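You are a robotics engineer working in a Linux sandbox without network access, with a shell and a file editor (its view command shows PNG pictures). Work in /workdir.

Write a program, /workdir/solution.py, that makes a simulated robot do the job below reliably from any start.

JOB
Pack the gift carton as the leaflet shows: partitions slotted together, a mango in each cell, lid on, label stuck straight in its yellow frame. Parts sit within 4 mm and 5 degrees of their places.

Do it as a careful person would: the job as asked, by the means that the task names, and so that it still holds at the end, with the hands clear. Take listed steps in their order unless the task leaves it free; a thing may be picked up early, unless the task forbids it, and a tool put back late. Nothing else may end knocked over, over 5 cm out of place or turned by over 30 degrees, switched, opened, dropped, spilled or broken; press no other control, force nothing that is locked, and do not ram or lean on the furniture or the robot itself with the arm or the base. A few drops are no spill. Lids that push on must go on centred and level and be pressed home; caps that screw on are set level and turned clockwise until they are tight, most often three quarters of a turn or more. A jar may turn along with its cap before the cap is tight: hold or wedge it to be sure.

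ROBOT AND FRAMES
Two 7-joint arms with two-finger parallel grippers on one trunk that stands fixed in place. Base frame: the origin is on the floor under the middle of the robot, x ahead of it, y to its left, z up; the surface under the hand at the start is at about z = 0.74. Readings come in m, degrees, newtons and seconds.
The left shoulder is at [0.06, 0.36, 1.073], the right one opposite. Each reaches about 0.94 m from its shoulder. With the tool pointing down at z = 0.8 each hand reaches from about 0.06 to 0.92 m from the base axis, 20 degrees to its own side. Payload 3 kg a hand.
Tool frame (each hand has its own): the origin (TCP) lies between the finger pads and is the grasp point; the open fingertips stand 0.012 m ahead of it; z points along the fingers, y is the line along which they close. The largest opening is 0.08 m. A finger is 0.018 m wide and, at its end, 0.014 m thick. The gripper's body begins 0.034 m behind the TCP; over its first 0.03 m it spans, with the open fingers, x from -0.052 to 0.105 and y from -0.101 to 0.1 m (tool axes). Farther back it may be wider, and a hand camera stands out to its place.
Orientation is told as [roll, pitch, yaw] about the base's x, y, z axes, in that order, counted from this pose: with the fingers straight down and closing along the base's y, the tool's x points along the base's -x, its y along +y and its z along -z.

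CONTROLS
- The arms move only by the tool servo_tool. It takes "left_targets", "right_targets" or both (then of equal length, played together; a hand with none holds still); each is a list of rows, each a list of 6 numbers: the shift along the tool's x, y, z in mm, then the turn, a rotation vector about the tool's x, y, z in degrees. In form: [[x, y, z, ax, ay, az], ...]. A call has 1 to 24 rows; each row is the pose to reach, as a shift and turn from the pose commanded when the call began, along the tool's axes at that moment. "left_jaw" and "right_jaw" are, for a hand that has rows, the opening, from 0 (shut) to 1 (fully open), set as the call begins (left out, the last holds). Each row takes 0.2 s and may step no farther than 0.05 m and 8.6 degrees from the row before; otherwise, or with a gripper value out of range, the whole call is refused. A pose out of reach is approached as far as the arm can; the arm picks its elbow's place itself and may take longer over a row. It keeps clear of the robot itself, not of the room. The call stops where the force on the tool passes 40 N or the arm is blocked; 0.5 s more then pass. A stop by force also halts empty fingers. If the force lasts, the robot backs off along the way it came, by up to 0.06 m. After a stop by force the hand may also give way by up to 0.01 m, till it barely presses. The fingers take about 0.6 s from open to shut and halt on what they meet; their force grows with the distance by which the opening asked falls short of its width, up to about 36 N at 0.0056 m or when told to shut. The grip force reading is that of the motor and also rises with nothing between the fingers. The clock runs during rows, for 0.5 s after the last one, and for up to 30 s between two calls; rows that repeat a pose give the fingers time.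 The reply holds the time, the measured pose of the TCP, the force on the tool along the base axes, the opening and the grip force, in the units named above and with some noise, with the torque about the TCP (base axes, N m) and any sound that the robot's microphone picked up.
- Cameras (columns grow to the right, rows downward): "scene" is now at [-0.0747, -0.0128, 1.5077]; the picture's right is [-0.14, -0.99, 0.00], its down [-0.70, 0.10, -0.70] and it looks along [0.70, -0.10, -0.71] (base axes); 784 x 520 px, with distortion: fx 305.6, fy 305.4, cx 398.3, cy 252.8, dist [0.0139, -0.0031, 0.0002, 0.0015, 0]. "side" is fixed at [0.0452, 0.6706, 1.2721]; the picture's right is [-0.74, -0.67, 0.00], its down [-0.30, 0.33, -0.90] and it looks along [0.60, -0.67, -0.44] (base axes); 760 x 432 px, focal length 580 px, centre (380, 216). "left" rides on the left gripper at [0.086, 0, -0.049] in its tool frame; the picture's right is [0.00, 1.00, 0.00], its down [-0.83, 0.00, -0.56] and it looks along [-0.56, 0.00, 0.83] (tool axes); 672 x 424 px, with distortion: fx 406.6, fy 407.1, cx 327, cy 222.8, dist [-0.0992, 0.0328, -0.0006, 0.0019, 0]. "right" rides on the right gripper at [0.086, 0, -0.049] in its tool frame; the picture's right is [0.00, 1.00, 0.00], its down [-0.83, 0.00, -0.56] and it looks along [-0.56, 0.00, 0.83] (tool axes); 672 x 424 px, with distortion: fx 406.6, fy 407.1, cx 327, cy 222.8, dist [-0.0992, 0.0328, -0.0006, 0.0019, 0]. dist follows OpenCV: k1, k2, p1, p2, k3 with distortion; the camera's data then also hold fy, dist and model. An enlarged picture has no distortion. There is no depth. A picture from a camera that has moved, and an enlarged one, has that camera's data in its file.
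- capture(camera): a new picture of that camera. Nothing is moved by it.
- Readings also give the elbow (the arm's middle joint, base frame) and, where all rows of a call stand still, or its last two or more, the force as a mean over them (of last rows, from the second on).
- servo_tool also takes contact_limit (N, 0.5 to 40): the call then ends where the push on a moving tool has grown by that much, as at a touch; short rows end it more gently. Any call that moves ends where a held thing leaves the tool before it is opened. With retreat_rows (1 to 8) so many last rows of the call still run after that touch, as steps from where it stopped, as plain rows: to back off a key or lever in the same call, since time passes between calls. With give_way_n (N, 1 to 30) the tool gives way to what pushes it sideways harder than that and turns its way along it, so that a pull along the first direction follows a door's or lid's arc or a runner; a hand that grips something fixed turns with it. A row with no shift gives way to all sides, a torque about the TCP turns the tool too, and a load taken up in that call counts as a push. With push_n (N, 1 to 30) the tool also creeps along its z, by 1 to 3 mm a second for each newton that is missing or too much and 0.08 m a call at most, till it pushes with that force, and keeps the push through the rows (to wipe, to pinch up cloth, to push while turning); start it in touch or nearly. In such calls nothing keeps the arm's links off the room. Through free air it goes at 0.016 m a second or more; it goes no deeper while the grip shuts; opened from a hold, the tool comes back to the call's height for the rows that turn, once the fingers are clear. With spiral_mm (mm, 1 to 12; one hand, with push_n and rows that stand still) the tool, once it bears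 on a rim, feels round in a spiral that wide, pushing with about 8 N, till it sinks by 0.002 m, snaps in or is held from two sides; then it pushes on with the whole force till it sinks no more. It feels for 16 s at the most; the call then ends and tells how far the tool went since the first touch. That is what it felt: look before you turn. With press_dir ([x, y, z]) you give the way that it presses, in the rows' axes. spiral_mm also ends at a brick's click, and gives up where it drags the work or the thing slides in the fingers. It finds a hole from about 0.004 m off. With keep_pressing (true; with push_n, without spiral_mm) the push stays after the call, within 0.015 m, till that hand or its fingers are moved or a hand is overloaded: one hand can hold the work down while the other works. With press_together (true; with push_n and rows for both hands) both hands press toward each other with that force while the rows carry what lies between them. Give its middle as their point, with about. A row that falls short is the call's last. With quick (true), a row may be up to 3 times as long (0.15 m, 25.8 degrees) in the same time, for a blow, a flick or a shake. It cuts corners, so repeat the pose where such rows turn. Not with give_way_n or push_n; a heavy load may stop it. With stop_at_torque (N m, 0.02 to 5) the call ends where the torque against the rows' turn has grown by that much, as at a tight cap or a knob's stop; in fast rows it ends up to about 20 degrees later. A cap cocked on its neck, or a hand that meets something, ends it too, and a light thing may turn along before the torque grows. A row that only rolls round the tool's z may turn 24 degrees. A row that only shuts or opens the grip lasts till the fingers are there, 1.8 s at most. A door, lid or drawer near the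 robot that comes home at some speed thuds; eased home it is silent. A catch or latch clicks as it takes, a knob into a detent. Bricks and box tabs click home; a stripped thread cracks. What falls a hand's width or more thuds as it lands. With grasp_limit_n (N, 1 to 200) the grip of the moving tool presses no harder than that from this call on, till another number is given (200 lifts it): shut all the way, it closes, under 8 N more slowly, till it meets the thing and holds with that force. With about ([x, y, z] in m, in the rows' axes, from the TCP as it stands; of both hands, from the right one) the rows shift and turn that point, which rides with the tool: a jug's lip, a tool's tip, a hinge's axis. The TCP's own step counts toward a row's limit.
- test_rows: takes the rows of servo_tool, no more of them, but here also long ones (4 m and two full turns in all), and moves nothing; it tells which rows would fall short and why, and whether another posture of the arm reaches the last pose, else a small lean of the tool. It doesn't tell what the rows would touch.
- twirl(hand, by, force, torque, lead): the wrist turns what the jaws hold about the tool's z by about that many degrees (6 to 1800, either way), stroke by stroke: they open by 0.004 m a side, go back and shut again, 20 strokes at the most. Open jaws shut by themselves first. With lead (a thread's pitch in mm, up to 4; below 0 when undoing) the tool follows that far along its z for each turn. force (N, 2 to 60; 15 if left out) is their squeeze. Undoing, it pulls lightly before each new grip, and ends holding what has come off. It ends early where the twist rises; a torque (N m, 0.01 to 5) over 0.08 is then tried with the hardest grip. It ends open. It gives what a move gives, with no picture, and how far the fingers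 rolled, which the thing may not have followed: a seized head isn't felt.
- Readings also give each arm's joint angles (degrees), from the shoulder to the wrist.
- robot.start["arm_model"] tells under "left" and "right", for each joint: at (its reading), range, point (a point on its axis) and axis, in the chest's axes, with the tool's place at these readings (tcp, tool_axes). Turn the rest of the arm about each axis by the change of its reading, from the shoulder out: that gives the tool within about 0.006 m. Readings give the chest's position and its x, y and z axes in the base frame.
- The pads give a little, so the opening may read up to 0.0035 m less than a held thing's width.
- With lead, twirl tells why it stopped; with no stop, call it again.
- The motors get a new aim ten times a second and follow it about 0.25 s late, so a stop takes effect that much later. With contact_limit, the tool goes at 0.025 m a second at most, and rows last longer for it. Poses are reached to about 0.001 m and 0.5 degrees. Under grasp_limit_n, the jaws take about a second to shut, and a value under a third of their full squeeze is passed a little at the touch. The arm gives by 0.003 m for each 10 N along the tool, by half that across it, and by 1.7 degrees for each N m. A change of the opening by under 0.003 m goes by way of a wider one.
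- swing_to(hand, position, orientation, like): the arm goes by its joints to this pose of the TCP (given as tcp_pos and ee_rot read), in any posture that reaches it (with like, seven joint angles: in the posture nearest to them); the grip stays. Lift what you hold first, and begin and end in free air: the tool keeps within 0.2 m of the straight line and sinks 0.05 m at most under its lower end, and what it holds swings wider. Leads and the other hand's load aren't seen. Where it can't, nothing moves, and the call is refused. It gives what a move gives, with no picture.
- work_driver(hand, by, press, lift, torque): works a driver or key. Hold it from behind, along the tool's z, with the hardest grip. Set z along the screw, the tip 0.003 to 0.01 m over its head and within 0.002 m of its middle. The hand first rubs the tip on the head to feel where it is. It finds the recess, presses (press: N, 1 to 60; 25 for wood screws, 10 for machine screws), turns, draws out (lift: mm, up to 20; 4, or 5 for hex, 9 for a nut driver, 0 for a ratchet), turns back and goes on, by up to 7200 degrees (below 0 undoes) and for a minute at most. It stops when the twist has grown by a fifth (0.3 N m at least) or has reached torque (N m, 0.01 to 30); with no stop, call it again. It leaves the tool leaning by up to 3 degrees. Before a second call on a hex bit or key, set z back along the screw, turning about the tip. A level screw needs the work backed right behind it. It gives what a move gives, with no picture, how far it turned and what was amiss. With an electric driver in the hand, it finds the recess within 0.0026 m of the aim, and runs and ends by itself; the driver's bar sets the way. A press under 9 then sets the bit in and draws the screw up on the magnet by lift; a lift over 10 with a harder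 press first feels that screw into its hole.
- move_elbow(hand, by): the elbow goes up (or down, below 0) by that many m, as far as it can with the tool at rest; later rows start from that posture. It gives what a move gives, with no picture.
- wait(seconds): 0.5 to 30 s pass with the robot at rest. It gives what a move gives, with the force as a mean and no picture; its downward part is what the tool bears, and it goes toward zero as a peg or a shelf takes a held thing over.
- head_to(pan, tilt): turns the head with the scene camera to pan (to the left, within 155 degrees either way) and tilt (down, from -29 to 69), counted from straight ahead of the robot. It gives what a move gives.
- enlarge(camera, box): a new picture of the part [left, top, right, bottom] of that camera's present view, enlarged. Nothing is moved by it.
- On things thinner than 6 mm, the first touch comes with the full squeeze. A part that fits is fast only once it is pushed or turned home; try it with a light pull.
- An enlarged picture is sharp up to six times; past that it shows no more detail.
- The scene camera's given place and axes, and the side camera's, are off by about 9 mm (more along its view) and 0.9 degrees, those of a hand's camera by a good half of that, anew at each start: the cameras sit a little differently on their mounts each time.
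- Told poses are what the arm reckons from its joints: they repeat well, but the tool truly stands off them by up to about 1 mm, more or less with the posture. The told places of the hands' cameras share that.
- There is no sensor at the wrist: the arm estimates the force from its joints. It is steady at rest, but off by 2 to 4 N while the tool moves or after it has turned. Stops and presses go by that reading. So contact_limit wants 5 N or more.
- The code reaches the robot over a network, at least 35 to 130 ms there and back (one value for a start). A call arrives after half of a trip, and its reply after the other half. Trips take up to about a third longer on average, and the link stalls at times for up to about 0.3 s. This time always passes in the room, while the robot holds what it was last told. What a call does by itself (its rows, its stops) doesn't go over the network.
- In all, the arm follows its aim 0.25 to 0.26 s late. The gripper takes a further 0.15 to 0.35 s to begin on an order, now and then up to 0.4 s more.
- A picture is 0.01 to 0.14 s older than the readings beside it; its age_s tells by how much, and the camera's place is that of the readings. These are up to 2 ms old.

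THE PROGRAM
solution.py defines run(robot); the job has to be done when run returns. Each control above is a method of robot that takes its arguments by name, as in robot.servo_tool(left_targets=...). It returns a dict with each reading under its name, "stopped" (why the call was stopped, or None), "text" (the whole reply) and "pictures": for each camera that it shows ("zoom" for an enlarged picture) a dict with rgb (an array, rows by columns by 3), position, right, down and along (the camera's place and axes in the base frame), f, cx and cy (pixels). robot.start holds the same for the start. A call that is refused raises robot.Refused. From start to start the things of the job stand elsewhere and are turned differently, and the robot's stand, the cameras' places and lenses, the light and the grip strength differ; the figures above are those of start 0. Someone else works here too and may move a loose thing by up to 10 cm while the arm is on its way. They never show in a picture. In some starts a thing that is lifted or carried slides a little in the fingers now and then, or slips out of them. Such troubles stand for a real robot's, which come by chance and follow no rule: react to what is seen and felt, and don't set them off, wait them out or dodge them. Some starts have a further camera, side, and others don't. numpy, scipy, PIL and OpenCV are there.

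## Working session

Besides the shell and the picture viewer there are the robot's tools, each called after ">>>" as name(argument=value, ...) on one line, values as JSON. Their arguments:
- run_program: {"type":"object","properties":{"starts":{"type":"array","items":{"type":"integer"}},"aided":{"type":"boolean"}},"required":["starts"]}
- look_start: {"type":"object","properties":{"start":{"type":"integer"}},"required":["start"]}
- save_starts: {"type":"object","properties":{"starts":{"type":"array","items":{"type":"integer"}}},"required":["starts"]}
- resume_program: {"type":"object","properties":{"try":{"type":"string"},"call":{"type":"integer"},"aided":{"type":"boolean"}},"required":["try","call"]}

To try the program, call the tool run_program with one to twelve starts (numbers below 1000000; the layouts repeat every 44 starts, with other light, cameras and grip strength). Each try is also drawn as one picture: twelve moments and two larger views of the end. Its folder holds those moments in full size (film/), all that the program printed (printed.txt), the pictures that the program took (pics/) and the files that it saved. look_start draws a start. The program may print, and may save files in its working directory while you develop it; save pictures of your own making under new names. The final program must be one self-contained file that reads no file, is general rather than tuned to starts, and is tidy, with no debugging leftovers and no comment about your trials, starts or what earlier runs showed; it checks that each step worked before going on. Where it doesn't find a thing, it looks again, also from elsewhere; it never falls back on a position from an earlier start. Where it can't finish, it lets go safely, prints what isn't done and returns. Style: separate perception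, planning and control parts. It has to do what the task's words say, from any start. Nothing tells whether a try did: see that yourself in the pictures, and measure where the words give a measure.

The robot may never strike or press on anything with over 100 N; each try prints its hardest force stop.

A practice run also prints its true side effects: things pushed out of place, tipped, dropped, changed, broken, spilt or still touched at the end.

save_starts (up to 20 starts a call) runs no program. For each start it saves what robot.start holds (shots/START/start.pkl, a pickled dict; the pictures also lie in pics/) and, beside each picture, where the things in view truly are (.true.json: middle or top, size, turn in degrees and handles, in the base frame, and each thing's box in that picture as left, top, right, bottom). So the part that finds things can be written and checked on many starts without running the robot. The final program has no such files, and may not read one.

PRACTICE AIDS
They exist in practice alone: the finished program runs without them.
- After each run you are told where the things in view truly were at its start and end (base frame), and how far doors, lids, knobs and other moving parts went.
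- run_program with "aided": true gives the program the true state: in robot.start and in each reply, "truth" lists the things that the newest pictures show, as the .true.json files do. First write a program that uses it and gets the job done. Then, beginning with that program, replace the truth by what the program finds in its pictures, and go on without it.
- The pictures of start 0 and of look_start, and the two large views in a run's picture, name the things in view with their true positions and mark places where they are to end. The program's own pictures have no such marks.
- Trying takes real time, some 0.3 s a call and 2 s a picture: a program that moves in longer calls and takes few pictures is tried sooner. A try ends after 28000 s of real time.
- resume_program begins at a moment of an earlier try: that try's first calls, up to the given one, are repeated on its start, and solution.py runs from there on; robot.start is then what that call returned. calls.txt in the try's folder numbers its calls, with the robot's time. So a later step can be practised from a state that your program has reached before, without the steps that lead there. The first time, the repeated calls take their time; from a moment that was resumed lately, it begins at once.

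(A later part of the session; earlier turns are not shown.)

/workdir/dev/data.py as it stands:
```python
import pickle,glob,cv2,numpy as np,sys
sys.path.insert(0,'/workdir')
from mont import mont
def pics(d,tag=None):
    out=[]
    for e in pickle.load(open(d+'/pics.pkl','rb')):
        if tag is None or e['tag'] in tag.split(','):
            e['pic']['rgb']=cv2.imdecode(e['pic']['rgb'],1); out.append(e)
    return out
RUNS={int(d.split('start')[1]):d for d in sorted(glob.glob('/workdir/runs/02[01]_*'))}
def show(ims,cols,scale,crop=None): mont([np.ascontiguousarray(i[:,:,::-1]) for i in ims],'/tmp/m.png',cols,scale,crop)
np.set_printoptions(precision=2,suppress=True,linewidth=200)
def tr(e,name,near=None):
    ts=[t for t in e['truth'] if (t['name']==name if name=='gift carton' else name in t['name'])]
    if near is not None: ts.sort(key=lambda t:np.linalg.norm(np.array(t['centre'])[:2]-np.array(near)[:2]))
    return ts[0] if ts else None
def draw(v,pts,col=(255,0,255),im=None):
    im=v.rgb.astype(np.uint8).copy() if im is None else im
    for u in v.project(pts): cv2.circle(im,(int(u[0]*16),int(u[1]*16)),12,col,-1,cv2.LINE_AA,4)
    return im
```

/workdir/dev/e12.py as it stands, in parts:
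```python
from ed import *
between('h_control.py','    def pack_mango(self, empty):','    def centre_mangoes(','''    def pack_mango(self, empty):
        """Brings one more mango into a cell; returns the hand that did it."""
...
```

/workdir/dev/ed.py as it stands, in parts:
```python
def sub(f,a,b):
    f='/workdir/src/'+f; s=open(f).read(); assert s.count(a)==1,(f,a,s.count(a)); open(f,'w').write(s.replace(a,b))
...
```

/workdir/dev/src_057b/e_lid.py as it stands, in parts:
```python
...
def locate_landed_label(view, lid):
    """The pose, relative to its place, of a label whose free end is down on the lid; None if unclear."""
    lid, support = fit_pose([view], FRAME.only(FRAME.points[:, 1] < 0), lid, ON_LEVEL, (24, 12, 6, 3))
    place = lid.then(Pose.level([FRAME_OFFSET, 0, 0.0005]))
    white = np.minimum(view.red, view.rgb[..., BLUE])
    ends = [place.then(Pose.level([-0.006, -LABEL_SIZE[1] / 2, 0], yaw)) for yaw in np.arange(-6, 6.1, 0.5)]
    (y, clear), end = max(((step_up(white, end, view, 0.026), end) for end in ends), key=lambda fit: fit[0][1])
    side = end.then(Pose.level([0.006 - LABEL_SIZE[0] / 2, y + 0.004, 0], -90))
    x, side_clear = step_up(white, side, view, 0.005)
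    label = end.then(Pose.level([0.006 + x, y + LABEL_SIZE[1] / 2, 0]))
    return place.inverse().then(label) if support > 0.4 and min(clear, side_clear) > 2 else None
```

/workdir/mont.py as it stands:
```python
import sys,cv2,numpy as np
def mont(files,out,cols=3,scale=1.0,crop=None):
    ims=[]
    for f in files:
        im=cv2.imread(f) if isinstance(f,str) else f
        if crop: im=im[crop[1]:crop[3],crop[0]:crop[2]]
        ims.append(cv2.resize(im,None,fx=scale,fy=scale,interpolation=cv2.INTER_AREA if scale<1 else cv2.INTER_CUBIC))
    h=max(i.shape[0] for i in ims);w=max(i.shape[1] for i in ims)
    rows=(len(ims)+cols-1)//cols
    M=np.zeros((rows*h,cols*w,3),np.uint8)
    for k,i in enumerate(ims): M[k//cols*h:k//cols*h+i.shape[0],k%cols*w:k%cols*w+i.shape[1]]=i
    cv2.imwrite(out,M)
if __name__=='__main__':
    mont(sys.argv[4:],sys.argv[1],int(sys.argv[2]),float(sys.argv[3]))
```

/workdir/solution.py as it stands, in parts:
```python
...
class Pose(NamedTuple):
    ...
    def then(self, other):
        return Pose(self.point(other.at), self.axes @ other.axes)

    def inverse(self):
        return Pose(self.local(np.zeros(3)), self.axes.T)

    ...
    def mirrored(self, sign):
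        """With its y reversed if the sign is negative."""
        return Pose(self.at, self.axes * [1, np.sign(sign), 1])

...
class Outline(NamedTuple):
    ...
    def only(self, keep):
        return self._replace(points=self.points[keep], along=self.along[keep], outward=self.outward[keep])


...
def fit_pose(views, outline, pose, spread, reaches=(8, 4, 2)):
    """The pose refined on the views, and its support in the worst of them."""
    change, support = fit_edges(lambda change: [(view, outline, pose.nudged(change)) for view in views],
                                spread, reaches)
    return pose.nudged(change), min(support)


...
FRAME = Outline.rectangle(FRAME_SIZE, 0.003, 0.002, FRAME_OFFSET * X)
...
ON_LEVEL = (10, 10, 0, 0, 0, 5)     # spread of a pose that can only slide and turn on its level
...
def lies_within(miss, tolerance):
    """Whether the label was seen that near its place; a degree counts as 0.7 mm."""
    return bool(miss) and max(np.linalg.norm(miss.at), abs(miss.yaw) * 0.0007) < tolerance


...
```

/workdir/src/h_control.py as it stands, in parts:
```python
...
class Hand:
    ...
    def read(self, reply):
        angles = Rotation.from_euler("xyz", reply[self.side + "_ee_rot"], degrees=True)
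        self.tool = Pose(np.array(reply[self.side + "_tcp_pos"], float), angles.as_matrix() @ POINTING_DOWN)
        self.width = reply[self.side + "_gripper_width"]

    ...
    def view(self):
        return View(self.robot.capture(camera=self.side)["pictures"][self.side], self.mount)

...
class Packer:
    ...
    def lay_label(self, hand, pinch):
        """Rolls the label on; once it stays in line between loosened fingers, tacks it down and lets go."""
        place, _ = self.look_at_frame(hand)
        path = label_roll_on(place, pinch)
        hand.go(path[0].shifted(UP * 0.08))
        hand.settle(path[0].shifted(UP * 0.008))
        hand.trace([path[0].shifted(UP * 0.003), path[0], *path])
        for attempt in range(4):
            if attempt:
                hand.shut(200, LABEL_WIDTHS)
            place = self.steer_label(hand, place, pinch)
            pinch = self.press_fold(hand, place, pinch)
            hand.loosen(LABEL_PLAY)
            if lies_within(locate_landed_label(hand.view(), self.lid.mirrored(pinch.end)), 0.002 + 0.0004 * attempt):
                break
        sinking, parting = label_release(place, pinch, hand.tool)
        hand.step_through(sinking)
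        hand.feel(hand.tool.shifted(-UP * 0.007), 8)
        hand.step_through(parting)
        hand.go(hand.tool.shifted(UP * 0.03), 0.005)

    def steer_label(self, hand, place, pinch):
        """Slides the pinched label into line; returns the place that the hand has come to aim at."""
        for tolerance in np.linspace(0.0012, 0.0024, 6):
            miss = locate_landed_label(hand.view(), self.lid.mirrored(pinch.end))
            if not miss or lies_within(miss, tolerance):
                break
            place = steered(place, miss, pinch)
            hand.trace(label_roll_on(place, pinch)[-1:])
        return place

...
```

```bash
cd /workdir/dev; python - <<'E'
from ed import *
sub('e_lid.py','''    """The pose, relative to its place, of a label whose free end is down on the lid; None if unclear."""
    lid, support = fit_pose([view], FRAME.only(FRAME.points[:, 1] < 0), lid, ON_LEVEL, (24, 12, 6, 3))
''','''    """The lid's pose and, relative to its place, that of a label whose free end is down on it (None if unclear)."""
    fitted, support = fit_pose([view], FRAME.only(FRAME.points[:, 1] < 0), lid, ON_LEVEL, (24, 12, 6, 3))
    if support <= 0.4:
        return lid, None
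    lid = fitted
''')
sub('e_lid.py','''    return place.inverse().then(label) if support > 0.4 and min(clear, side_clear) > 2 else None''','''    return lid, place.inverse().then(label) if min(clear, side_clear) > 2 else None''')
sub('h_control.py','''lies_within(locate_landed_label(hand.view(), self.lid.mirrored(pinch.end)), 0.002''','''lies_within(self.label_miss(hand, pinch), 0.002''')
sub('h_control.py','''            miss = locate_landed_label(hand.view(), self.lid.mirrored(pinch.end))''','''            miss = self.label_miss(hand, pinch)''')
sub('h_control.py','''    def steer_label(self, hand, place, pinch):''','''    def label_miss(self, hand, pinch):
        """How the landed label lies off its place. The lid is kept track of, as the glue may drag it along."""
        lid, miss = locate_landed_label(hand.view(), self.lid.mirrored(pinch.end))
        self.lid = lid.mirrored(pinch.end)
        return miss

    def steer_label(self, hand, place, pinch):''')
E
cd ..; ./build.sh; awk 'length>120' src/*.py; python -m pyflakes solution.py 2>&1 | head; python - <<'E'
import ast,re
s=open('/workdir/solution.py').read(); t=ast.parse(s)
names=[]
for n in ast.walk(t):
    if isinstance(n,(ast.FunctionDef,ast.ClassDef)): names.append(n.name)
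for n in t.body:
    if isinstance(n,ast.Assign):
        for x in ast.walk(n.targets[0]):
            if isinstance(x,ast.Name): names.append(x.id)
print([n for n in names if len(re.findall(r'\b'+n+r'\b',s))<2])
E
cp -r src dev/src_070
```

```text
2056 solution.py
python3.13: No module named pyflakes
[]
```

>>> run_program(starts=[200,203,206,209,212,215,221,224,227,230,233,236])

```text
start 200: the program ran to its end; ended at 621 s after 412 calls; force stops 0; side effects: none; picture: runs/070_start200/film.png
truly, at the start (base frame, m): two-slot partition middle [0.695, 0.205, 0.774], turned 0.0 degrees; one-slot partition middle [0.695, 0.24, 0.774], turned 0.0 degrees; one-slot partition middle [0.695, 0.275, 0.774], turned 0.0 degrees; gift mango middle [0.585, 0.345, 0.773], turned 2.0 degrees; gift mango middle [0.586, 0.444, 0.773], turned 175.0 degrees; gift mango middle [0.7, 0.352, 0.772], turned -4.0 degrees; gift mango middle [0.703, 0.435, 0.773], turned 1.0 degrees; gift mango middle [0.821, 0.354, 0.773], turned -178.0 degrees; gift mango middle [0.82, 0.435, 0.773], turned -4.0 degrees; carton lid middle [0.603, -0.346, 0.773], turned -88.0 degrees; class label middle [0.847, -0.26, 0.808], turned -90.0 degrees; gift carton middle [0.695, 0.04, 0.779], turned -90.0 degrees; gift carton board middle [0.695, 0.04, 0.774], turned -90.0 degrees
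truly, at the end (base frame, m): two-slot partition middle [0.694, 0.042, 0.778], turned 0.0 degrees; one-slot partition middle [0.736, 0.042, 0.778], turned -90.0 degrees; one-slot partition middle [0.653, 0.042, 0.778], turned -90.0 degrees; gift mango middle [0.779, -0.016, 0.777], turned -95.0 degrees; gift mango middle [0.777, 0.098, 0.777], turned -91.0 degrees; gift mango middle [0.694, -0.017, 0.776], turned -89.0 degrees; gift mango middle [0.695, 0.098, 0.777], turned -91.0 degrees; gift mango middle [0.61, 0.1, 0.777], turned -89.0 degrees; gift mango middle [0.612, -0.017, 0.777], turned -92.0 degrees; carton lid middle [0.694, 0.043, 0.81], turned -90.0 degrees; class label middle [0.628, 0.042, 0.813], turned -90.0 degrees; folded orange t-shirt middle [0.694, 0.657, 0.769], turned -89.0 degrees; folded orange t-shirt middle [0.688, 0.663, 0.75], turned -91.0 degrees
The label is 0.5 mm and 0.3 degrees off its place.
The carton is packed.

start 203: the program ran to its end; ended at 629 s after 391 calls; force stops 0; side effects: none; picture: runs/070_start203/film.png
truly, at the start (base frame, m): two-slot partition middle [0.645, 0.105, 0.774], turned 0.0 degrees; one-slot partition middle [0.645, 0.14, 0.774], turned 0.0 degrees; one-slot partition middle [0.645, 0.175, 0.774], turned 0.0 degrees; gift mango middle [0.535, 0.245, 0.773], turned 2.0 degrees; gift mango middle [0.536, 0.344, 0.773], turned 175.0 degrees; gift mango middle [0.65, 0.252, 0.772], turned -4.0 degrees; gift mango middle [0.653, 0.335, 0.773], turned 1.0 degrees; gift mango middle [0.771, 0.254, 0.773], turned -178.0 degrees; gift mango middle [0.77, 0.335, 0.773], turned -4.0 degrees; carton lid middle [0.6, -0.426, 0.774], turned 63.0 degrees; class label middle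 [0.797, -0.36, 0.808], turned -90.0 degrees; gift carton middle [0.645, -0.06, 0.779], turned -90.0 degrees; gift carton board middle [0.645, -0.06, 0.774], turned -90.0 degrees; gift carton leaflet middle [0.935, -0.06, 0.873], turned -90.0 degrees; folded orange t-shirt middle [0.644, 0.557, 0.769], turned -89.0 degrees; folded orange t-shirt middle [0.638, 0.563, 0.75], turned -91.0 degrees
truly, at the end (base frame, m): two-slot partition middle [0.645, -0.059, 0.778], turned 0.0 degrees; one-slot partition middle [0.686, -0.059, 0.778], turned -90.0 degrees; one-slot partition middle [0.604, -0.059, 0.778], turned -90.0 degrees; gift mango middle [0.729, -0.117, 0.777], turned -90.0 degrees; gift mango middle [0.728, 0.001, 0.777], turned -91.0 degrees; gift mango middle [0.647, -0.001, 0.777], turned -89.0 degrees; gift mango middle [0.644, -0.118, 0.777], turned -91.0 degrees; gift mango middle [0.561, -0.002, 0.777], turned -90.0 degrees; gift mango middle [0.561, -0.115, 0.777], turned -88.0 degrees; carton lid middle [0.646, -0.057, 0.81], turned -90.0 degrees; class label middle [0.58, -0.058, 0.813], turned -90.0 degrees; folded orange t-shirt middle [0.644, 0.557, 0.769], turned -89.0 degrees; folded orange t-shirt middle [0.638, 0.563, 0.75], turned -91.0 degrees
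The label is 0.7 mm and 0.3 degrees off its place.
The carton is packed.

start 206: the program ran to its end; ended at 663 s after 423 calls; force stops 0; side effects: none; picture: runs/070_start206/film.png
truly, at the start (base frame, m): two-slot partition middle [0.695, 0.055, 0.774], turned 0.0 degrees; one-slot partition middle [0.695, 0.09, 0.774], turned 0.0 degrees; one-slot partition middle [0.695, 0.125, 0.774], turned 0.0 degrees; gift mango middle [0.585, 0.195, 0.773], turned 2.0 degrees; gift mango middle [0.586, 0.294, 0.773], turned 175.0 degrees; gift mango middle [0.7, 0.202, 0.772], turned -4.0 degrees; gift mango middle [0.703, 0.285, 0.773], turned 1.0 degrees; gift mango middle [0.821, 0.204, 0.773], turned -178.0 degrees; gift mango middle [0.82, 0.285, 0.773], turned -4.0 degrees; carton lid middle [0.637, -0.456, 0.774], turned 10.0 degrees; class label middle [0.847, -0.41, 0.808], turned -90.0 degrees; gift carton middle [0.695, -0.11, 0.779], turned -90.0 degrees; gift carton board middle [0.695, -0.11, 0.774], turned -90.0 degrees; folded orange t-shirt middle [0.694, 0.507, 0.769], turned -89.0 degrees; folded orange t-shirt middle [0.688, 0.513, 0.75], turned -91.0 degrees; gift carton leaflet middle [0.988, -0.171, 0.873], turned -91.0 degrees
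truly, at the end (base frame, m): two-slot partition middle [0.695, -0.11, 0.778], turned 0.0 degrees; one-slot partition middle [0.736, -0.11, 0.778], turned 90.0 degrees; one-slot partition middle [0.654, -0.11, 0.778], turned -90.0 degrees; gift mango middle [0.778, -0.169, 0.777], turned -91.0 degrees; gift mango middle [0.778, -0.053, 0.777], turned -89.0 degrees; gift mango middle [0.693, -0.168, 0.776], turned -90.0 degrees; gift mango middle [0.697, -0.053, 0.777], turned -92.0 degrees; gift mango middle [0.61, -0.053, 0.777], turned -92.0 degrees; gift mango middle [0.61, -0.169, 0.777], turned -91.0 degrees; carton lid middle [0.696, -0.109, 0.81], turned -90.0 degrees; class label middle [0.631, -0.108, 0.813], turned -90.0 degrees; folded orange t-shirt middle [0.694, 0.507, 0.769], turned -89.0 degrees; folded orange t-shirt middle [0.688, 0.513, 0.75], turned -91.0 degrees
The label is 1.1 mm and 0.0 degrees off its place.
The carton is packed.

start 209: the program ran to its end; ended at 611 s after 403 calls; force stops 0; side effects: none; picture: runs/070_start209/film.png
truly, at the start (base frame, m): two-slot partition middle [0.645, 0.005, 0.774], turned 0.0 degrees; one-slot partition middle [0.645, 0.04, 0.774], turned 0.0 degrees; one-slot partition middle [0.645, 0.075, 0.774], turned 0.0 degrees; gift mango middle [0.535, 0.145, 0.773], turned 2.0 degrees; gift mango middle [0.536, 0.244, 0.773], turned 175.0 degrees; gift mango middle [0.436, 0.01, 0.765], turned 113.0 degrees; gift mango middle [0.653, 0.235, 0.773], turned 1.0 degrees; gift mango middle [0.771, 0.154, 0.773], turned -178.0 degrees; gift mango middle [0.77, 0.235, 0.773], turned -4.0 degrees; carton lid middle [0.589, -0.532, 0.774], turned -96.0 degrees; class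 label middle [0.797, -0.46, 0.808], turned -90.0 degrees; folded orange t-shirt middle [0.644, 0.457, 0.769], turned -89.0 degrees; folded orange t-shirt middle [0.638, 0.463, 0.75], turned -91.0 degrees; gift carton middle [0.645, -0.16, 0.779], turned -90.0 degrees; gift carton board middle [0.645, -0.16, 0.774], turned -90.0 degrees
truly, at the end (base frame, m): two-slot partition middle [0.643, -0.16, 0.778], turned 0.0 degrees; one-slot partition middle [0.684, -0.16, 0.778], turned 90.0 degrees; one-slot partition middle [0.601, -0.16, 0.778], turned -90.0 degrees; gift mango middle [0.726, -0.221, 0.777], turned -90.0 degrees; gift mango middle [0.727, -0.104, 0.777], turned -89.0 degrees; gift mango middle [0.559, -0.101, 0.776], turned -87.0 degrees; gift mango middle [0.643, -0.219, 0.777], turned -89.0 degrees; gift mango middle [0.56, -0.218, 0.777], turned -91.0 degrees; gift mango middle [0.644, -0.103, 0.777], turned -93.0 degrees; carton lid middle [0.644, -0.159, 0.81], turned -90.0 degrees; class label middle [0.577, -0.158, 0.813], turned -88.0 degrees; folded orange t-shirt middle [0.644, 0.457, 0.769], turned -89.0 degrees; folded orange t-shirt middle [0.638, 0.463, 0.75], turned -91.0 degrees
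The label is 1.5 mm and 1.8 degrees off its place.
The carton is packed.

start 212: the program ran to its end; ended at 649 s after 401 calls; force stops 0; side effects: none; picture: runs/070_start212/film.png
truly, at the start (base frame, m): two-slot partition middle [0.645, 0.205, 0.774], turned 0.0 degrees; one-slot partition middle [0.645, 0.24, 0.774], turned 0.0 degrees; one-slot partition middle [0.645, 0.275, 0.774], turned 0.0 degrees; gift mango middle [0.535, 0.345, 0.773], turned 2.0 degrees; gift mango middle [0.536, 0.444, 0.773], turned 175.0 degrees; gift mango middle [0.65, 0.352, 0.772], turned -4.0 degrees; gift mango middle [0.653, 0.435, 0.773], turned 1.0 degrees; gift mango middle [0.771, 0.354, 0.773], turned -178.0 degrees; gift mango middle [0.77, 0.435, 0.773], turned -4.0 degrees; carton lid middle [0.631, -0.346, 0.774], turned -87.0 degrees; class label middle [0.797, -0.26, 0.808], turned -90.0 degrees; gift carton middle [0.645, 0.04, 0.779], turned -90.0 degrees; gift carton board middle [0.645, 0.04, 0.774], turned -90.0 degrees; folded orange t-shirt middle [0.644, 0.657, 0.769], turned -89.0 degrees; folded orange t-shirt middle [0.638, 0.663, 0.75], turned -91.0 degrees; gift carton leaflet middle [0.937, 0.051, 0.873], turned -90.0 degrees
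truly, at the end (base frame, m): two-slot partition middle [0.645, 0.041, 0.778], turned 0.0 degrees; one-slot partition middle [0.686, 0.041, 0.778], turned -90.0 degrees; one-slot partition middle [0.603, 0.041, 0.778], turned -90.0 degrees; gift mango middle [0.728, -0.016, 0.777], turned -91.0 degrees; gift mango middle [0.727, 0.1, 0.777], turned -91.0 degrees; gift mango middle [0.636, -0.019, 0.777], turned -93.0 degrees; gift mango middle [0.644, 0.099, 0.777], turned -91.0 degrees; gift mango middle [0.562, 0.099, 0.777], turned -91.0 degrees; gift mango middle [0.563, -0.016, 0.777], turned -92.0 degrees; carton lid middle [0.645, 0.043, 0.81], turned -90.0 degrees; class label middle [0.579, 0.045, 0.813], turned -91.0 degrees; folded orange t-shirt middle [0.644, 0.657, 0.769], turned -89.0 degrees; folded orange t-shirt middle [0.638, 0.663, 0.75], turned -91.0 degrees
The label is 1.8 mm and 1.4 degrees off its place.
The carton is packed.

start 215: the program ran to its end; ended at 539 s after 349 calls; force stops 0; side effects: none; picture: runs/070_start215/film.png
truly, at the start (base frame, m): two-slot partition middle [0.695, 0.155, 0.774], turned 0.0 degrees; one-slot partition middle [0.695, 0.19, 0.774], turned 0.0 degrees; one-slot partition middle [0.695, 0.225, 0.774], turned 0.0 degrees; gift mango middle [0.585, 0.295, 0.773], turned 2.0 degrees; gift mango middle [0.586, 0.394, 0.773], turned 175.0 degrees; gift mango middle [0.7, 0.302, 0.772], turned -4.0 degrees; gift mango middle [0.703, 0.385, 0.773], turned 1.0 degrees; gift mango middle [0.821, 0.304, 0.773], turned -178.0 degrees; gift mango middle [0.82, 0.385, 0.773], turned -4.0 degrees; carton lid middle [0.617, -0.338, 0.774], turned 144.0 degrees; class label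 middle [0.847, -0.31, 0.808], turned -90.0 degrees; gift carton middle [0.695, -0.01, 0.779], turned -90.0 degrees; gift carton board middle [0.695, -0.01, 0.774], turned -90.0 degrees
truly, at the end (base frame, m): two-slot partition middle [0.693, -0.008, 0.778], turned 0.0 degrees; one-slot partition middle [0.735, -0.009, 0.778], turned -90.0 degrees; one-slot partition middle [0.652, -0.008, 0.778], turned -90.0 degrees; gift mango middle [0.776, -0.065, 0.777], turned -89.0 degrees; gift mango middle [0.776, 0.051, 0.777], turned -91.0 degrees; gift mango middle [0.694, 0.051, 0.776], turned -89.0 degrees; gift mango middle [0.694, -0.067, 0.777], turned -91.0 degrees; gift mango middle [0.611, 0.05, 0.777], turned -91.0 degrees; gift mango middle [0.611, -0.067, 0.777], turned -91.0 degrees; carton lid middle [0.693, -0.006, 0.81], turned -90.0 degrees; class label middle [0.628, -0.005, 0.813], turned -91.0 degrees; folded orange t-shirt middle [0.694, 0.607, 0.769], turned -89.0 degrees; folded orange t-shirt middle [0.688, 0.613, 0.75], turned -91.0 degrees
The label is 1.0 mm and 0.5 degrees off its place.
The carton is packed.

start 221: the program ran to its end; ended at 529 s after 358 calls; force stops 0; side effects: none; picture: runs/070_start221/film.png
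truly, at the start (base frame, m): two-slot partition middle [0.645, 0.105, 0.774], turned 0.0 degrees; one-slot partition middle [0.645, 0.14, 0.774], turned 0.0 degrees; one-slot partition middle [0.645, 0.175, 0.774], turned 0.0 degrees; gift mango middle [0.535, 0.245, 0.773], turned 2.0 degrees; gift mango middle [0.536, 0.344, 0.773], turned 175.0 degrees; gift mango middle [0.65, 0.252, 0.772], turned -4.0 degrees; gift mango middle [0.653, 0.335, 0.773], turned 1.0 degrees; gift mango middle [0.771, 0.255, 0.773], turned -178.0 degrees; gift mango middle [0.77, 0.336, 0.773], turned -4.0 degrees; carton lid middle [0.569, -0.405, 0.774], turned -30.0 degrees; class label middle [0.797, -0.36, 0.808], turned -90.0 degrees; gift carton middle [0.645, -0.06, 0.779], turned -90.0 degrees; gift carton board middle [0.645, -0.06, 0.774], turned -90.0 degrees; folded orange t-shirt middle [0.643, 0.558, 0.769], turned -89.0 degrees; folded orange t-shirt middle [0.637, 0.563, 0.75], turned -91.0 degrees
truly, at the end (base frame, m): two-slot partition middle [0.645, -0.06, 0.778], turned 0.0 degrees; one-slot partition middle [0.687, -0.06, 0.778], turned -90.0 degrees; one-slot partition middle [0.604, -0.059, 0.778], turned -90.0 degrees; gift mango middle [0.727, -0.117, 0.777], turned -90.0 degrees; gift mango middle [0.728, -0.001, 0.777], turned -91.0 degrees; gift mango middle [0.646, 0.0, 0.776], turned -90.0 degrees; gift mango middle [0.646, -0.119, 0.777], turned -92.0 degrees; gift mango middle [0.563, -0.002, 0.777], turned -92.0 degrees; gift mango middle [0.563, -0.12, 0.777], turned -92.0 degrees; carton lid middle [0.645, -0.06, 0.81], turned -90.0 degrees; class label middle [0.578, -0.06, 0.813], turned -90.0 degrees; folded orange t-shirt middle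 [0.643, 0.558, 0.769], turned -89.0 degrees; folded orange t-shirt middle [0.637, 0.563, 0.75], turned -91.0 degrees
a mango in each cell: the mango is not where it was
The label is 0.1 mm and 0.4 degrees off its place.
The carton is packed.

start 224: the program ran to its end; ended at 498 s after 339 calls; force stops 0; side effects: none; picture: runs/070_start224/film.png
truly, at the start (base frame, m): two-slot partition middle [0.645, 0.105, 0.774], turned 0.0 degrees; one-slot partition middle [0.645, 0.14, 0.774], turned 0.0 degrees; one-slot partition middle [0.645, 0.175, 0.774], turned 0.0 degrees; gift mango middle [0.535, 0.245, 0.773], turned 2.0 degrees; gift mango middle [0.536, 0.344, 0.773], turned 175.0 degrees; gift mango middle [0.65, 0.252, 0.772], turned -4.0 degrees; gift mango middle [0.653, 0.335, 0.773], turned 1.0 degrees; gift mango middle [0.771, 0.254, 0.773], turned -178.0 degrees; gift mango middle [0.77, 0.335, 0.773], turned -4.0 degrees; carton lid middle [0.622, -0.453, 0.774], turned 136.0 degrees; class label middle [0.797, -0.36, 0.808], turned -90.0 degrees; gift carton middle [0.645, -0.06, 0.779], turned -90.0 degrees; gift carton board middle [0.645, -0.06, 0.774], turned -90.0 degrees; folded orange t-shirt middle [0.644, 0.557, 0.769], turned -89.0 degrees; folded orange t-shirt middle [0.638, 0.563, 0.75], turned -91.0 degrees
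truly, at the end (base frame, m): two-slot partition middle [0.643, -0.058, 0.778], turned 0.0 degrees; one-slot partition middle [0.684, -0.058, 0.778], turned -90.0 degrees; one-slot partition middle [0.601, -0.058, 0.778], turned -90.0 degrees; gift mango middle [0.726, -0.116, 0.777], turned -89.0 degrees; gift mango middle [0.724, 0.001, 0.777], turned -90.0 degrees; gift mango middle [0.642, 0.001, 0.776], turned -89.0 degrees; gift mango middle [0.642, -0.116, 0.777], turned -91.0 degrees; gift mango middle [0.56, 0.0, 0.777], turned -91.0 degrees; gift mango middle [0.56, -0.116, 0.777], turned -92.0 degrees; carton lid middle [0.641, -0.056, 0.81], turned -90.0 degrees; class label middle [0.575, -0.056, 0.813], turned -90.0 degrees; folded orange t-shirt middle [0.644, 0.557, 0.769], turned -89.0 degrees; folded orange t-shirt middle [0.638, 0.563, 0.75], turned -91.0 degrees
The label is 0.3 mm and 0.2 degrees off its place.
The carton is packed.

start 227: the program ran to its end; ended at 522 s after 346 calls; force stops 0; side effects: none; picture: runs/070_start227/film.png
truly, at the start (base frame, m): two-slot partition middle [0.695, 0.155, 0.774], turned 0.0 degrees; one-slot partition middle [0.695, 0.19, 0.774], turned 0.0 degrees; one-slot partition middle [0.695, 0.225, 0.774], turned 0.0 degrees; gift mango middle [0.585, 0.295, 0.773], turned 2.0 degrees; gift mango middle [0.586, 0.394, 0.773], turned 175.0 degrees; gift mango middle [0.7, 0.302, 0.772], turned -4.0 degrees; gift mango middle [0.703, 0.385, 0.773], turned 1.0 degrees; gift mango middle [0.821, 0.304, 0.773], turned -178.0 degrees; gift mango middle [0.82, 0.385, 0.773], turned -4.0 degrees; carton lid middle [0.565, -0.349, 0.773], turned 180.0 degrees; class label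 middle [0.847, -0.31, 0.808], turned -90.0 degrees; gift carton middle [0.695, -0.01, 0.779], turned -90.0 degrees; gift carton board middle [0.695, -0.01, 0.774], turned -90.0 degrees; folded orange t-shirt middle [0.694, 0.607, 0.769], turned -89.0 degrees; folded orange t-shirt middle [0.688, 0.613, 0.75], turned -91.0 degrees
truly, at the end (base frame, m): two-slot partition middle [0.694, -0.009, 0.778], turned 0.0 degrees; one-slot partition middle [0.736, -0.01, 0.778], turned -90.0 degrees; one-slot partition middle [0.653, -0.009, 0.778], turned -90.0 degrees; gift mango middle [0.777, -0.067, 0.777], turned -90.0 degrees; gift mango middle [0.776, 0.049, 0.777], turned -91.0 degrees; gift mango middle [0.694, 0.05, 0.776], turned -90.0 degrees; gift mango middle [0.694, -0.067, 0.777], turned -92.0 degrees; gift mango middle [0.612, 0.048, 0.777], turned -91.0 degrees; gift mango middle [0.612, -0.067, 0.777], turned -92.0 degrees; carton lid middle [0.696, -0.007, 0.81], turned -90.0 degrees; class label middle [0.63, -0.009, 0.813], turned -90.0 degrees; folded orange t-shirt middle [0.694, 0.607, 0.769], turned -89.0 degrees; folded orange t-shirt middle [0.688, 0.613, 0.75], turned -91.0 degrees
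The label is 1.4 mm and 0.3 degrees off its place.
The carton is packed.

start 230: the program ran to its end; ended at 646 s after 401 calls; force stops 0; side effects: none; picture: runs/070_start230/film.png
truly, at the start (base frame, m): two-slot partition middle [0.695, 0.055, 0.774], turned 0.0 degrees; one-slot partition middle [0.695, 0.09, 0.774], turned 0.0 degrees; one-slot partition middle [0.695, 0.125, 0.774], turned 0.0 degrees; gift mango middle [0.585, 0.195, 0.773], turned 2.0 degrees; gift mango middle [0.586, 0.294, 0.773], turned 175.0 degrees; gift mango middle [0.7, 0.202, 0.772], turned -4.0 degrees; gift mango middle [0.703, 0.285, 0.773], turned 1.0 degrees; gift mango middle [0.821, 0.204, 0.773], turned -178.0 degrees; gift mango middle [0.82, 0.285, 0.773], turned -4.0 degrees; carton lid middle [0.636, -0.444, 0.774], turned -100.0 degrees; class label middle [0.847, -0.41, 0.808], turned -90.0 degrees; gift carton middle [0.695, -0.11, 0.779], turned -90.0 degrees; gift carton board middle [0.695, -0.11, 0.774], turned -90.0 degrees; folded orange t-shirt middle [0.694, 0.507, 0.769], turned -89.0 degrees; folded orange t-shirt middle [0.688, 0.513, 0.75], turned -91.0 degrees
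truly, at the end (base frame, m): two-slot partition middle [0.694, -0.109, 0.778], turned 0.0 degrees; one-slot partition middle [0.736, -0.109, 0.778], turned 90.0 degrees; one-slot partition middle [0.653, -0.109, 0.778], turned -90.0 degrees; gift mango middle [0.775, -0.169, 0.777], turned -89.0 degrees; gift mango middle [0.776, -0.05, 0.777], turned -89.0 degrees; gift mango middle [0.693, -0.166, 0.776], turned -90.0 degrees; gift mango middle [0.695, -0.049, 0.777], turned -93.0 degrees; gift mango middle [0.611, -0.05, 0.777], turned -91.0 degrees; gift mango middle [0.611, -0.167, 0.777], turned -91.0 degrees; carton lid middle [0.693, -0.11, 0.81], turned -90.0 degrees; class label middle [0.626, -0.11, 0.813], turned -90.0 degrees; folded orange t-shirt middle [0.694, 0.507, 0.769], turned -89.0 degrees; folded orange t-shirt middle [0.688, 0.513, 0.75], turned -91.0 degrees
The label is 1.1 mm and 0.3 degrees off its place.
The carton is packed.

start 233: the program ran to its end; ended at 509 s after 347 calls; force stops 0; side effects: none; picture: runs/070_start233/film.png
truly, at the start (base frame, m): two-slot partition middle [0.645, 0.105, 0.774], turned 0.0 degrees; one-slot partition middle [0.645, 0.14, 0.774], turned 0.0 degrees; one-slot partition middle [0.645, 0.175, 0.774], turned 0.0 degrees; gift mango middle [0.535, 0.245, 0.773], turned 2.0 degrees; gift mango middle [0.536, 0.344, 0.773], turned 175.0 degrees; gift mango middle [0.65, 0.252, 0.772], turned -4.0 degrees; gift mango middle [0.653, 0.335, 0.773], turned 1.0 degrees; gift mango middle [0.771, 0.254, 0.773], turned -178.0 degrees; gift mango middle [0.77, 0.335, 0.773], turned -4.0 degrees; carton lid middle [0.533, -0.363, 0.774], turned -78.0 degrees; class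 label middle [0.797, -0.36, 0.808], turned -90.0 degrees; gift carton middle [0.645, -0.06, 0.779], turned -90.0 degrees; gift carton board middle [0.645, -0.06, 0.774], turned -90.0 degrees; folded orange t-shirt middle [0.644, 0.557, 0.769], turned -89.0 degrees; folded orange t-shirt middle [0.638, 0.563, 0.75], turned -91.0 degrees
truly, at the end (base frame, m): two-slot partition middle [0.646, -0.059, 0.778], turned 0.0 degrees; one-slot partition middle [0.687, -0.06, 0.778], turned -90.0 degrees; one-slot partition middle [0.604, -0.059, 0.778], turned -90.0 degrees; gift mango middle [0.727, -0.119, 0.777], turned -90.0 degrees; gift mango middle [0.728, -0.001, 0.777], turned -91.0 degrees; gift mango middle [0.646, -0.001, 0.777], turned -89.0 degrees; gift mango middle [0.645, -0.117, 0.777], turned -93.0 degrees; gift mango middle [0.562, 0.0, 0.777], turned -91.0 degrees; gift mango middle [0.563, -0.117, 0.777], turned -92.0 degrees; carton lid middle [0.646, -0.058, 0.81], turned -90.0 degrees; class label middle [0.581, -0.058, 0.813], turned -91.0 degrees; folded orange t-shirt middle [0.644, 0.557, 0.769], turned -89.0 degrees; folded orange t-shirt middle [0.638, 0.563, 0.75], turned -91.0 degrees
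The label is 1.2 mm and 0.6 degrees off its place.
The carton is packed.

start 236: the program ran to its end; ended at 593 s after 399 calls; force stops 0; side effects: none; picture: runs/070_start236/film.png
truly, at the start (base frame, m): two-slot partition middle [0.695, 0.155, 0.774], turned 0.0 degrees; one-slot partition middle [0.695, 0.19, 0.774], turned 0.0 degrees; one-slot partition middle [0.695, 0.225, 0.774], turned 0.0 degrees; gift mango middle [0.585, 0.295, 0.773], turned 2.0 degrees; gift mango middle [0.586, 0.394, 0.773], turned 175.0 degrees; gift mango middle [0.487, 0.152, 0.767], turned 173.0 degrees; gift mango middle [0.703, 0.385, 0.773], turned 1.0 degrees; gift mango middle [0.821, 0.304, 0.773], turned -178.0 degrees; gift mango middle [0.82, 0.385, 0.773], turned -4.0 degrees; carton lid middle [0.648, -0.332, 0.774], turned 111.0 degrees; class label middle [0.847, -0.31, 0.808], turned -90.0 degrees; gift carton middle [0.695, -0.01, 0.779], turned -90.0 degrees; gift carton board middle [0.695, -0.01, 0.774], turned -90.0 degrees; folded orange t-shirt middle [0.694, 0.607, 0.769], turned -89.0 degrees; folded orange t-shirt middle [0.688, 0.613, 0.75], turned -91.0 degrees
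truly, at the end (base frame, m): two-slot partition middle [0.694, -0.008, 0.778], turned 0.0 degrees; one-slot partition middle [0.736, -0.008, 0.778], turned -90.0 degrees; one-slot partition middle [0.653, -0.008, 0.778], turned -90.0 degrees; gift mango middle [0.775, -0.067, 0.777], turned -89.0 degrees; gift mango middle [0.777, 0.049, 0.777], turned -91.0 degrees; gift mango middle [0.61, 0.051, 0.777], turned -90.0 degrees; gift mango middle [0.694, -0.068, 0.777], turned -91.0 degrees; gift mango middle [0.611, -0.067, 0.777], turned -91.0 degrees; gift mango middle [0.694, 0.049, 0.777], turned -91.0 degrees; carton lid middle [0.694, -0.008, 0.81], turned -90.0 degrees; class label middle [0.629, -0.008, 0.813], turned -90.0 degrees; folded orange t-shirt middle [0.694, 0.607, 0.769], turned -89.0 degrees; folded orange t-shirt middle [0.688, 0.613, 0.75], turned -91.0 degrees
The label is 0.4 mm and 0.3 degrees off its place.
The carton is packed.
```

```bash
cd /workdir; ls runs/070_start212 runs/070_start212/pics | head -120 | tr '\n' ' '; grep -n "def locate_packed_mango" -B2 -A40 src/c_mango.py; grep -n "def lies_astray" -A45 src/g_plan.py
```

```text
runs/070_start212: calls.txt film film.png pics printed.txt solution.py  runs/070_start212/pics: 000_left.json 000_left.png 000_right.json 000_right.png 000_scene.json 000_scene.png 000_side.json 000_side.png 005_left.json 005_left.png 010_right.json 010_right.png 013_right.json 013_right.png 015_right.json 015_right.png 018_right.json 018_right.png 020_right.json 020_right.png 026_left.json 026_left.png 028_left.json 028_left.png 031_left.json 031_left.png 033_left.json 033_left.png 036_left.json 036_left.png 038_left.json 038_left.png 042_left.json 042_left.png 049_left.json 049_left.png 052_left.json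 052_left.png 062_left.json 062_left.png 064_left.json 064_left.png 068_left.json 068_left.png 075_left.json 075_left.png 078_left.json 078_left.png 087_left.json 087_left.png 090_left.json 090_left.png 093_left.json 093_left.png 100_left.json 100_left.png 103_left.json 103_left.png 111_left.json 111_left.png 113_left.json 113_left.png 116_left.json 116_left.png 118_left.json 118_left.png 121_left.json 121_left.png 129_left.json 129_left.png 137_left.json 137_left.png 140_left.json 140_left.png 143_left.json 143_left.png 145_left.json 145_left.png 147_left.json 147_left.png 151_left.json 151_left.png 167_left.json 167_left.png 170_left.json 170_left.png 178_left.json 178_left.png 186_left.json 186_left.png 188_left.json 188_left.png 191_left.json 191_left.png 199_left.json 199_left.png 207_left.json 207_left.png 209_left.json 209_left.png 212_left.json 212_left.png 220_left.json 220_left.png 228_left.json 228_left.png 230_left.json 230_left.png 233_left.json 233_left.png 241_left.json 124-
125-
126:def locate_packed_mango(view, cell):
127-    """How the mango lies off its place, in the cell's frame, from how far its net reaches all round; or None."""
128-    plane = cell.shifted(UP * 0.008)
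129-    net = trace_net(view, plane)
130-    if net is None:
131-        return None
132-    ways = np.array([turn(UP * angle)[:2, 0] for angle in range(0, 360, 10)]).T
133-    seen = (net @ ways).max(0)
134-    hoops = np.array([[x + slant * radius * math.cos(angle), y + radius * math.cos(angle), z + radius * math.sin(angle)]
135-                      for x, y, z, radius, slant in NET_HOOPS for angle in np.linspace(0, math.pi, 19)]) / 1000
136-    eye = plane.local(view.camera.at)
137-
138-    def misses(guess, stem):
139-        x, y, yaw, swell = guess
140-        sights = plane.local(cell.nudged([x, y, 0, 0, 0, yaw + stem]).point(hoops)) - eye
141-        return 1000 * (((eye - sights * eye[2] / sights[:, 2:])[:, :2] @ ways).max(0) - seen) + swell
142-
143-    fit = min((least_squares(misses, np.zeros(4), loss="soft_l1", f_scale=0.7, args=(stem,)) for stem in (90, -90)),
144-              key=lambda fit: fit.cost)
145-    return Pose.level([*fit.x[:2] / 1000, 0], fit.x[2]) if fit.cost < 60 else None
146-
147-
148-def covers_walls(view, walls):
149-    """The middle of whatever net lies across the given top edges, or None."""
150-    colours = np.nan_to_num(sample(view.rgb, view.project(walls[None])))[0]
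151-    blueness = (colours[:, BLUE] + 5) / (colours[:, RED] + 5)
152-    covered = is_grey(colours) & (blueness > 1.22 * np.median(blueness))
153-    return walls[covered].mean(0) if covered.sum() >= 5 else None
154-
155-
156-def is_bare(view, spot, half):
157-    """Whether nothing lies on the patch of table round spot."""
158-    top = view.overhead(cv2.blur(np.log(view.rgb + 20), (3, 3)), spot, half, 0.002)
159-    steps = [np.abs(np.diff(top, axis=axis)).max(-1) for axis in (0, 1)]
160-    return all(np.mean(step < 0.1) > 0.99 for step in steps)
310:def lies_astray(miss):
311-    """Whether a packed mango was seen too far off its place."""
312-    return bool(miss) and (np.linalg.norm(miss.at) > 0.0028 or abs(miss.yaw) > 3.5)
313-
314-
315-def overshoot(miss, last):
316-    """How far (mm, mm, degrees) to go on past a mango's place, since the fingers slip on its net.
317-
318-    It grows from the last one wherever the mango has stayed on the same side.
319-    """
320-    more = -np.array([600 * miss.at[0], 300 * miss.at[1] + np.clip(1000 * miss.at[1], -1.5, 1.5), 0.3 * miss.yaw])
321-    most = np.array([4, 10, 8])
322-    return np.clip(more + last * (more * last > 0), -most, most)
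323-
324-
325-def mango_nudge(side, cell, miss, beyond):
326-    """(opening, tool poses) for half-open fingertips that bear on a packed mango's flanks and move it."""
327-    opening = np.clip(2 * (0.023 - abs(miss.at[0])), 0.02, 0.036)
328-    rise = math.sqrt((MANGO_SIZE[1] ** 2 - opening ** 2) / 4) + FINGERTIP
329-    places = [cell.nudged([x, y, 0, 0, 0, yaw])
330-              for x, y, yaw in np.linspace([*1000 * miss.at[:2], 0.7 * miss.yaw], beyond, 9)]
331-    return opening, [leaned(side, tool_at(place.at + UP * rise, place.yaw - 90 * OUTWARD[side])) for place in places]
332-
333-
334-def way_off_carton(mango, carton):
335-    """A short roll that takes a mango away from the carton."""
336-    at, half = carton.local(mango.at), np.array([*CARTON_SIZE, 0]) / 2
337-    outward = carton.axes @ (at - np.clip(at, -half, half))
338-    return mango.axes[:, 1] * math.copysign(0.018, outward @ mango.axes[:, 1])
339-
340-
341-def facing_yaw(side, thing):
342-    """The tool's yaw along the thing's x, either way round, that has the camera on the robot's side."""
343-    middle = bearing(side, thing.at) - 30 * OUTWARD[side]
344-    return middle + wrap(thing.yaw - middle, 180)
345-
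346-
347-def mango_release(side, carton, cell, ahead=True):
348-    """The fingers do not fit into a cell beside a mango, so they open just over its walls."""
349-    walls = RIM_Z if cell[0] else FLOOR_Z + PARTITION_HEIGHT
350-    place = cell_pose(carton, cell).point(Y * (-MANGO_CENTROID if ahead else MANGO_CENTROID))
351-    return tool_at(at_height(place, walls + FINGERTIP + 0.0015), carton.yaw - 90 * OUTWARD[side])
352-
353-
354-def side_for_cell(carton, cell):
355-    """The left hand, which is nearer to the mangoes, unless it has to stretch too far."""
```

```bash
cd /workdir; cut -c1-110 runs/070_start212/calls.txt | grep -n -i -E "push_n|capture" | sed -n 30,90p; cat dev/lib.py
```

```text
99:99 156.3 s capture
106:106 168.8 s capture
113:113 178.4 s capture
115:115 181.8 s capture
118:118 184.3 s capture
120:120 187.6 s capture
122:122 190.9 s capture
125:125 193.4 s capture
139:139 222.3 s capture
142:142 225.8 s capture
149:149 238.3 s capture
156:156 247.1 s capture
158:158 250.7 s capture
161:161 253.1 s capture
168:168 265.8 s capture
175:175 275.2 s capture
177:177 279.5 s capture
180:180 282.7 s capture
187:187 294.9 s capture
194:194 303.6 s capture
196:196 306.9 s capture
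199:199 309.6 s capture
206:206 322.2 s capture
213:213 331.4 s capture
215:215 334.8 s capture
219:219 342.3 s capture
226:226 354.5 s capture
233:233 363.6 s capture
237:237 372.3 s capture
249:249 399.4 s capture
261:261 425.2 s capture
273:273 450.9 s capture
285:285 480.9 s capture
295:295 500.2 s capture
299:299 507.0 s capture
301:301 511.0 s capture
304:304 515.2 s capture
309:309 521.6 s capture
313:313 527.9 s capture
322:322 542.4 s capture
325:325 544.6 s capture
328:328 549.5 s capture
331:331 554.1 s capture
345:345 578.2 s capture
350:350 585.9 s capture
355:355 594.1 s capture
357:357 595.4 s capture
359:359 596.6 s capture
363:363 601.1 s capture
374:374 614.3 s capture
398:398 642.1 s capture
import sys,time,glob; sys.path.insert(0,'/workdir/dev')
from data import *
for f in sorted(glob.glob('/workdir/src/[a-g]_*.py')): exec(compile(open(f).read(),f,'exec'))
np.set_printoptions(precision=2,suppress=True,linewidth=200)
M=pickle.load(open('/workdir/dev/mounts.pkl','rb'))
def V(s,e): return View(e['pic'],M.get((s,e['cam']),np.zeros(6)))
def run_dir(n,s): return glob.glob(f'/workdir/runs/{n:03d}_start{s}')[0]
def P_(n,s,tag=''):
    out=[e for e in pickle.load(open(run_dir(n,s)+'/pics.pkl','rb')) if tag in e['tag']]
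    for e in out: e['pic']['rgb']=cv2.imdecode(e['pic']['rgb'],1); e['v']=View(e['pic'],e['mount'])
    return out
def L_(n,s): return pickle.load(open(run_dir(n,s)+'/log.pkl','rb'))
```

```bash
cd /workdir; ls runs/070_start212/pics/*.png | sed 's/.*\///' | tail -28 | tr '\n' ' '; cat dev/data.py; cat runs/070_start212/pics/241_left.json; sed -n 237,250p runs/070_start212/calls.txt | cut -c1-200; grep -n "^class View" -A30 src/b_vision.py
```

```text
248_left.png 251_left.png 255_left.png 263_left.png 270_left.png 274_right.png 288_right.png 301_right.png 314_right.png 327_right.png 338_left.png 342_right.png 344_right.png 348_right.png 353_right.png 357_right.png 367_right.png 370_right.png 373_right.png 376_right.png 391_left.png 396_right.png 401_right.png 403_right.png 405_right.png 409_right.png 421_right.png 446_right.png import pickle,glob,cv2,numpy as np,sys
sys.path.insert(0,'/workdir')
from mont import mont
def pics(d,tag=None):
    out=[]
    for e in pickle.load(open(d+'/pics.pkl','rb')):
        if tag is None or e['tag'] in tag.split(','):
            e['pic']['rgb']=cv2.imdecode(e['pic']['rgb'],1); out.append(e)
    return out
RUNS={int(d.split('start')[1]):d for d in sorted(glob.glob('/workdir/runs/02[01]_*'))}
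def show(ims,cols,scale,crop=None): mont([np.ascontiguousarray(i[:,:,::-1]) for i in ims],'/tmp/m.png',cols,scale,crop)
np.set_printoptions(precision=2,suppress=True,linewidth=200)
def tr(e,name,near=None):
    ts=[t for t in e['truth'] if (t['name']==name if name=='gift carton' else name in t['name'])]
    if near is not None: ts.sort(key=lambda t:np.linalg.norm(np.array(t['centre'])[:2]-np.array(near)[:2]))
    return ts[0] if ts else None
def draw(v,pts,col=(255,0,255),im=None):
    im=v.rgb.astype(np.uint8).copy() if im is None else im
    for u in v.project(pts): cv2.circle(im,(int(u[0]*16),int(u[1]*16)),12,col,-1,cv2.LINE_AA,4)
    return im
{"position": [0.5637, 0.0857, 0.9393], "right": [1.0, 0.0066, -0.0005], "down": [0.0057, -0.8274, 0.5617], "along": [0.0032, -0.5617, -0.8274], "f": 406.6, "cx": 327.0, "cy": 222.8, "fy": 407.1, "dist": [-0.0992, 0.0328, -0.0006, 0.0019, 0], "model": "radial", "age_s": 0.036}237 372.3 s capture
238 375.9 s servo_tool
239 376.7 s swing_to
240 380.9 s servo_tool
241 382.3 s servo_tool
242 384.9 s servo_tool
243 388.2 s servo_tool
244 389.3 s servo_tool
245 390.9 s servo_tool
246 394.9 s servo_tool
247 395.7 s swing_to
248 399.3 s servo_tool
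249 399.4 s capture
250 402.9 s servo_tool
6:class View:
7-    """A picture and its camera; mount (mm, degrees) corrects the camera's told place."""
8-
9-    def __init__(self, picture, mount=np.zeros(6)):
10-        self.rgb = np.asarray(picture["rgb"], np.float32)
11-        left, _, right = np.linalg.svd(
12-            np.array([picture["right"], picture["down"], picture["along"]], float).T)
13-        self.told = Pose(np.array(picture["position"], float), left @ right)
14-        self.camera = self.told.nudged(mount)
15-        self.focal = np.array([picture["f"], picture.get("fy", picture["f"])], float)
16-        self.centre = np.array([picture["cx"], picture["cy"]], float)
17-        self.distortion = np.array(picture.get("dist", np.zeros(5)), float)
18-
19-    def mounted(self, mount):
20-        other = copy.copy(self)
21-        other.camera = self.told.nudged(mount)
22-        return other
23-
24-    def project(self, points):
25-        """Pixels of base-frame points; those far outside the view land off the picture."""
26-        local = self.camera.local(points)
27-        x, y = np.moveaxis(np.clip(local[..., :2] / np.maximum(local[..., 2:], 1e-4), -1.2, 1.2), -1, 0)
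28-        k1, k2, p1, p2, k3 = self.distortion
29-        r2 = x * x + y * y
30-        radial = 1 + r2 * (k1 + r2 * (k2 + r2 * k3))
31-        bent = np.stack([x * radial + 2 * p1 * x * y + p2 * (r2 + 2 * x * x),
32-                         y * radial + 2 * p2 * x * y + p1 * (r2 + 2 * y * y)], -1)
33-        return bent * self.focal + self.centre
34-
35-    def on_level(self, point, z):
36-        """Where the line of sight through a point meets the height z."""
```

```bash
cd /workdir/dev; python - <<'E'
from lib import *
from PIL import Image
ims=[np.array(Image.open(f'/workdir/runs/070_start212/pics/{n}.png').convert('RGB')) for n in ('274_right','288_right','301_right','314_right','327_right','338_left')]
print(ims[0].shape)
show([i[40:380,130:540] for i in ims],3,1.3)
E
```

```text
(424, 672, 3)
```

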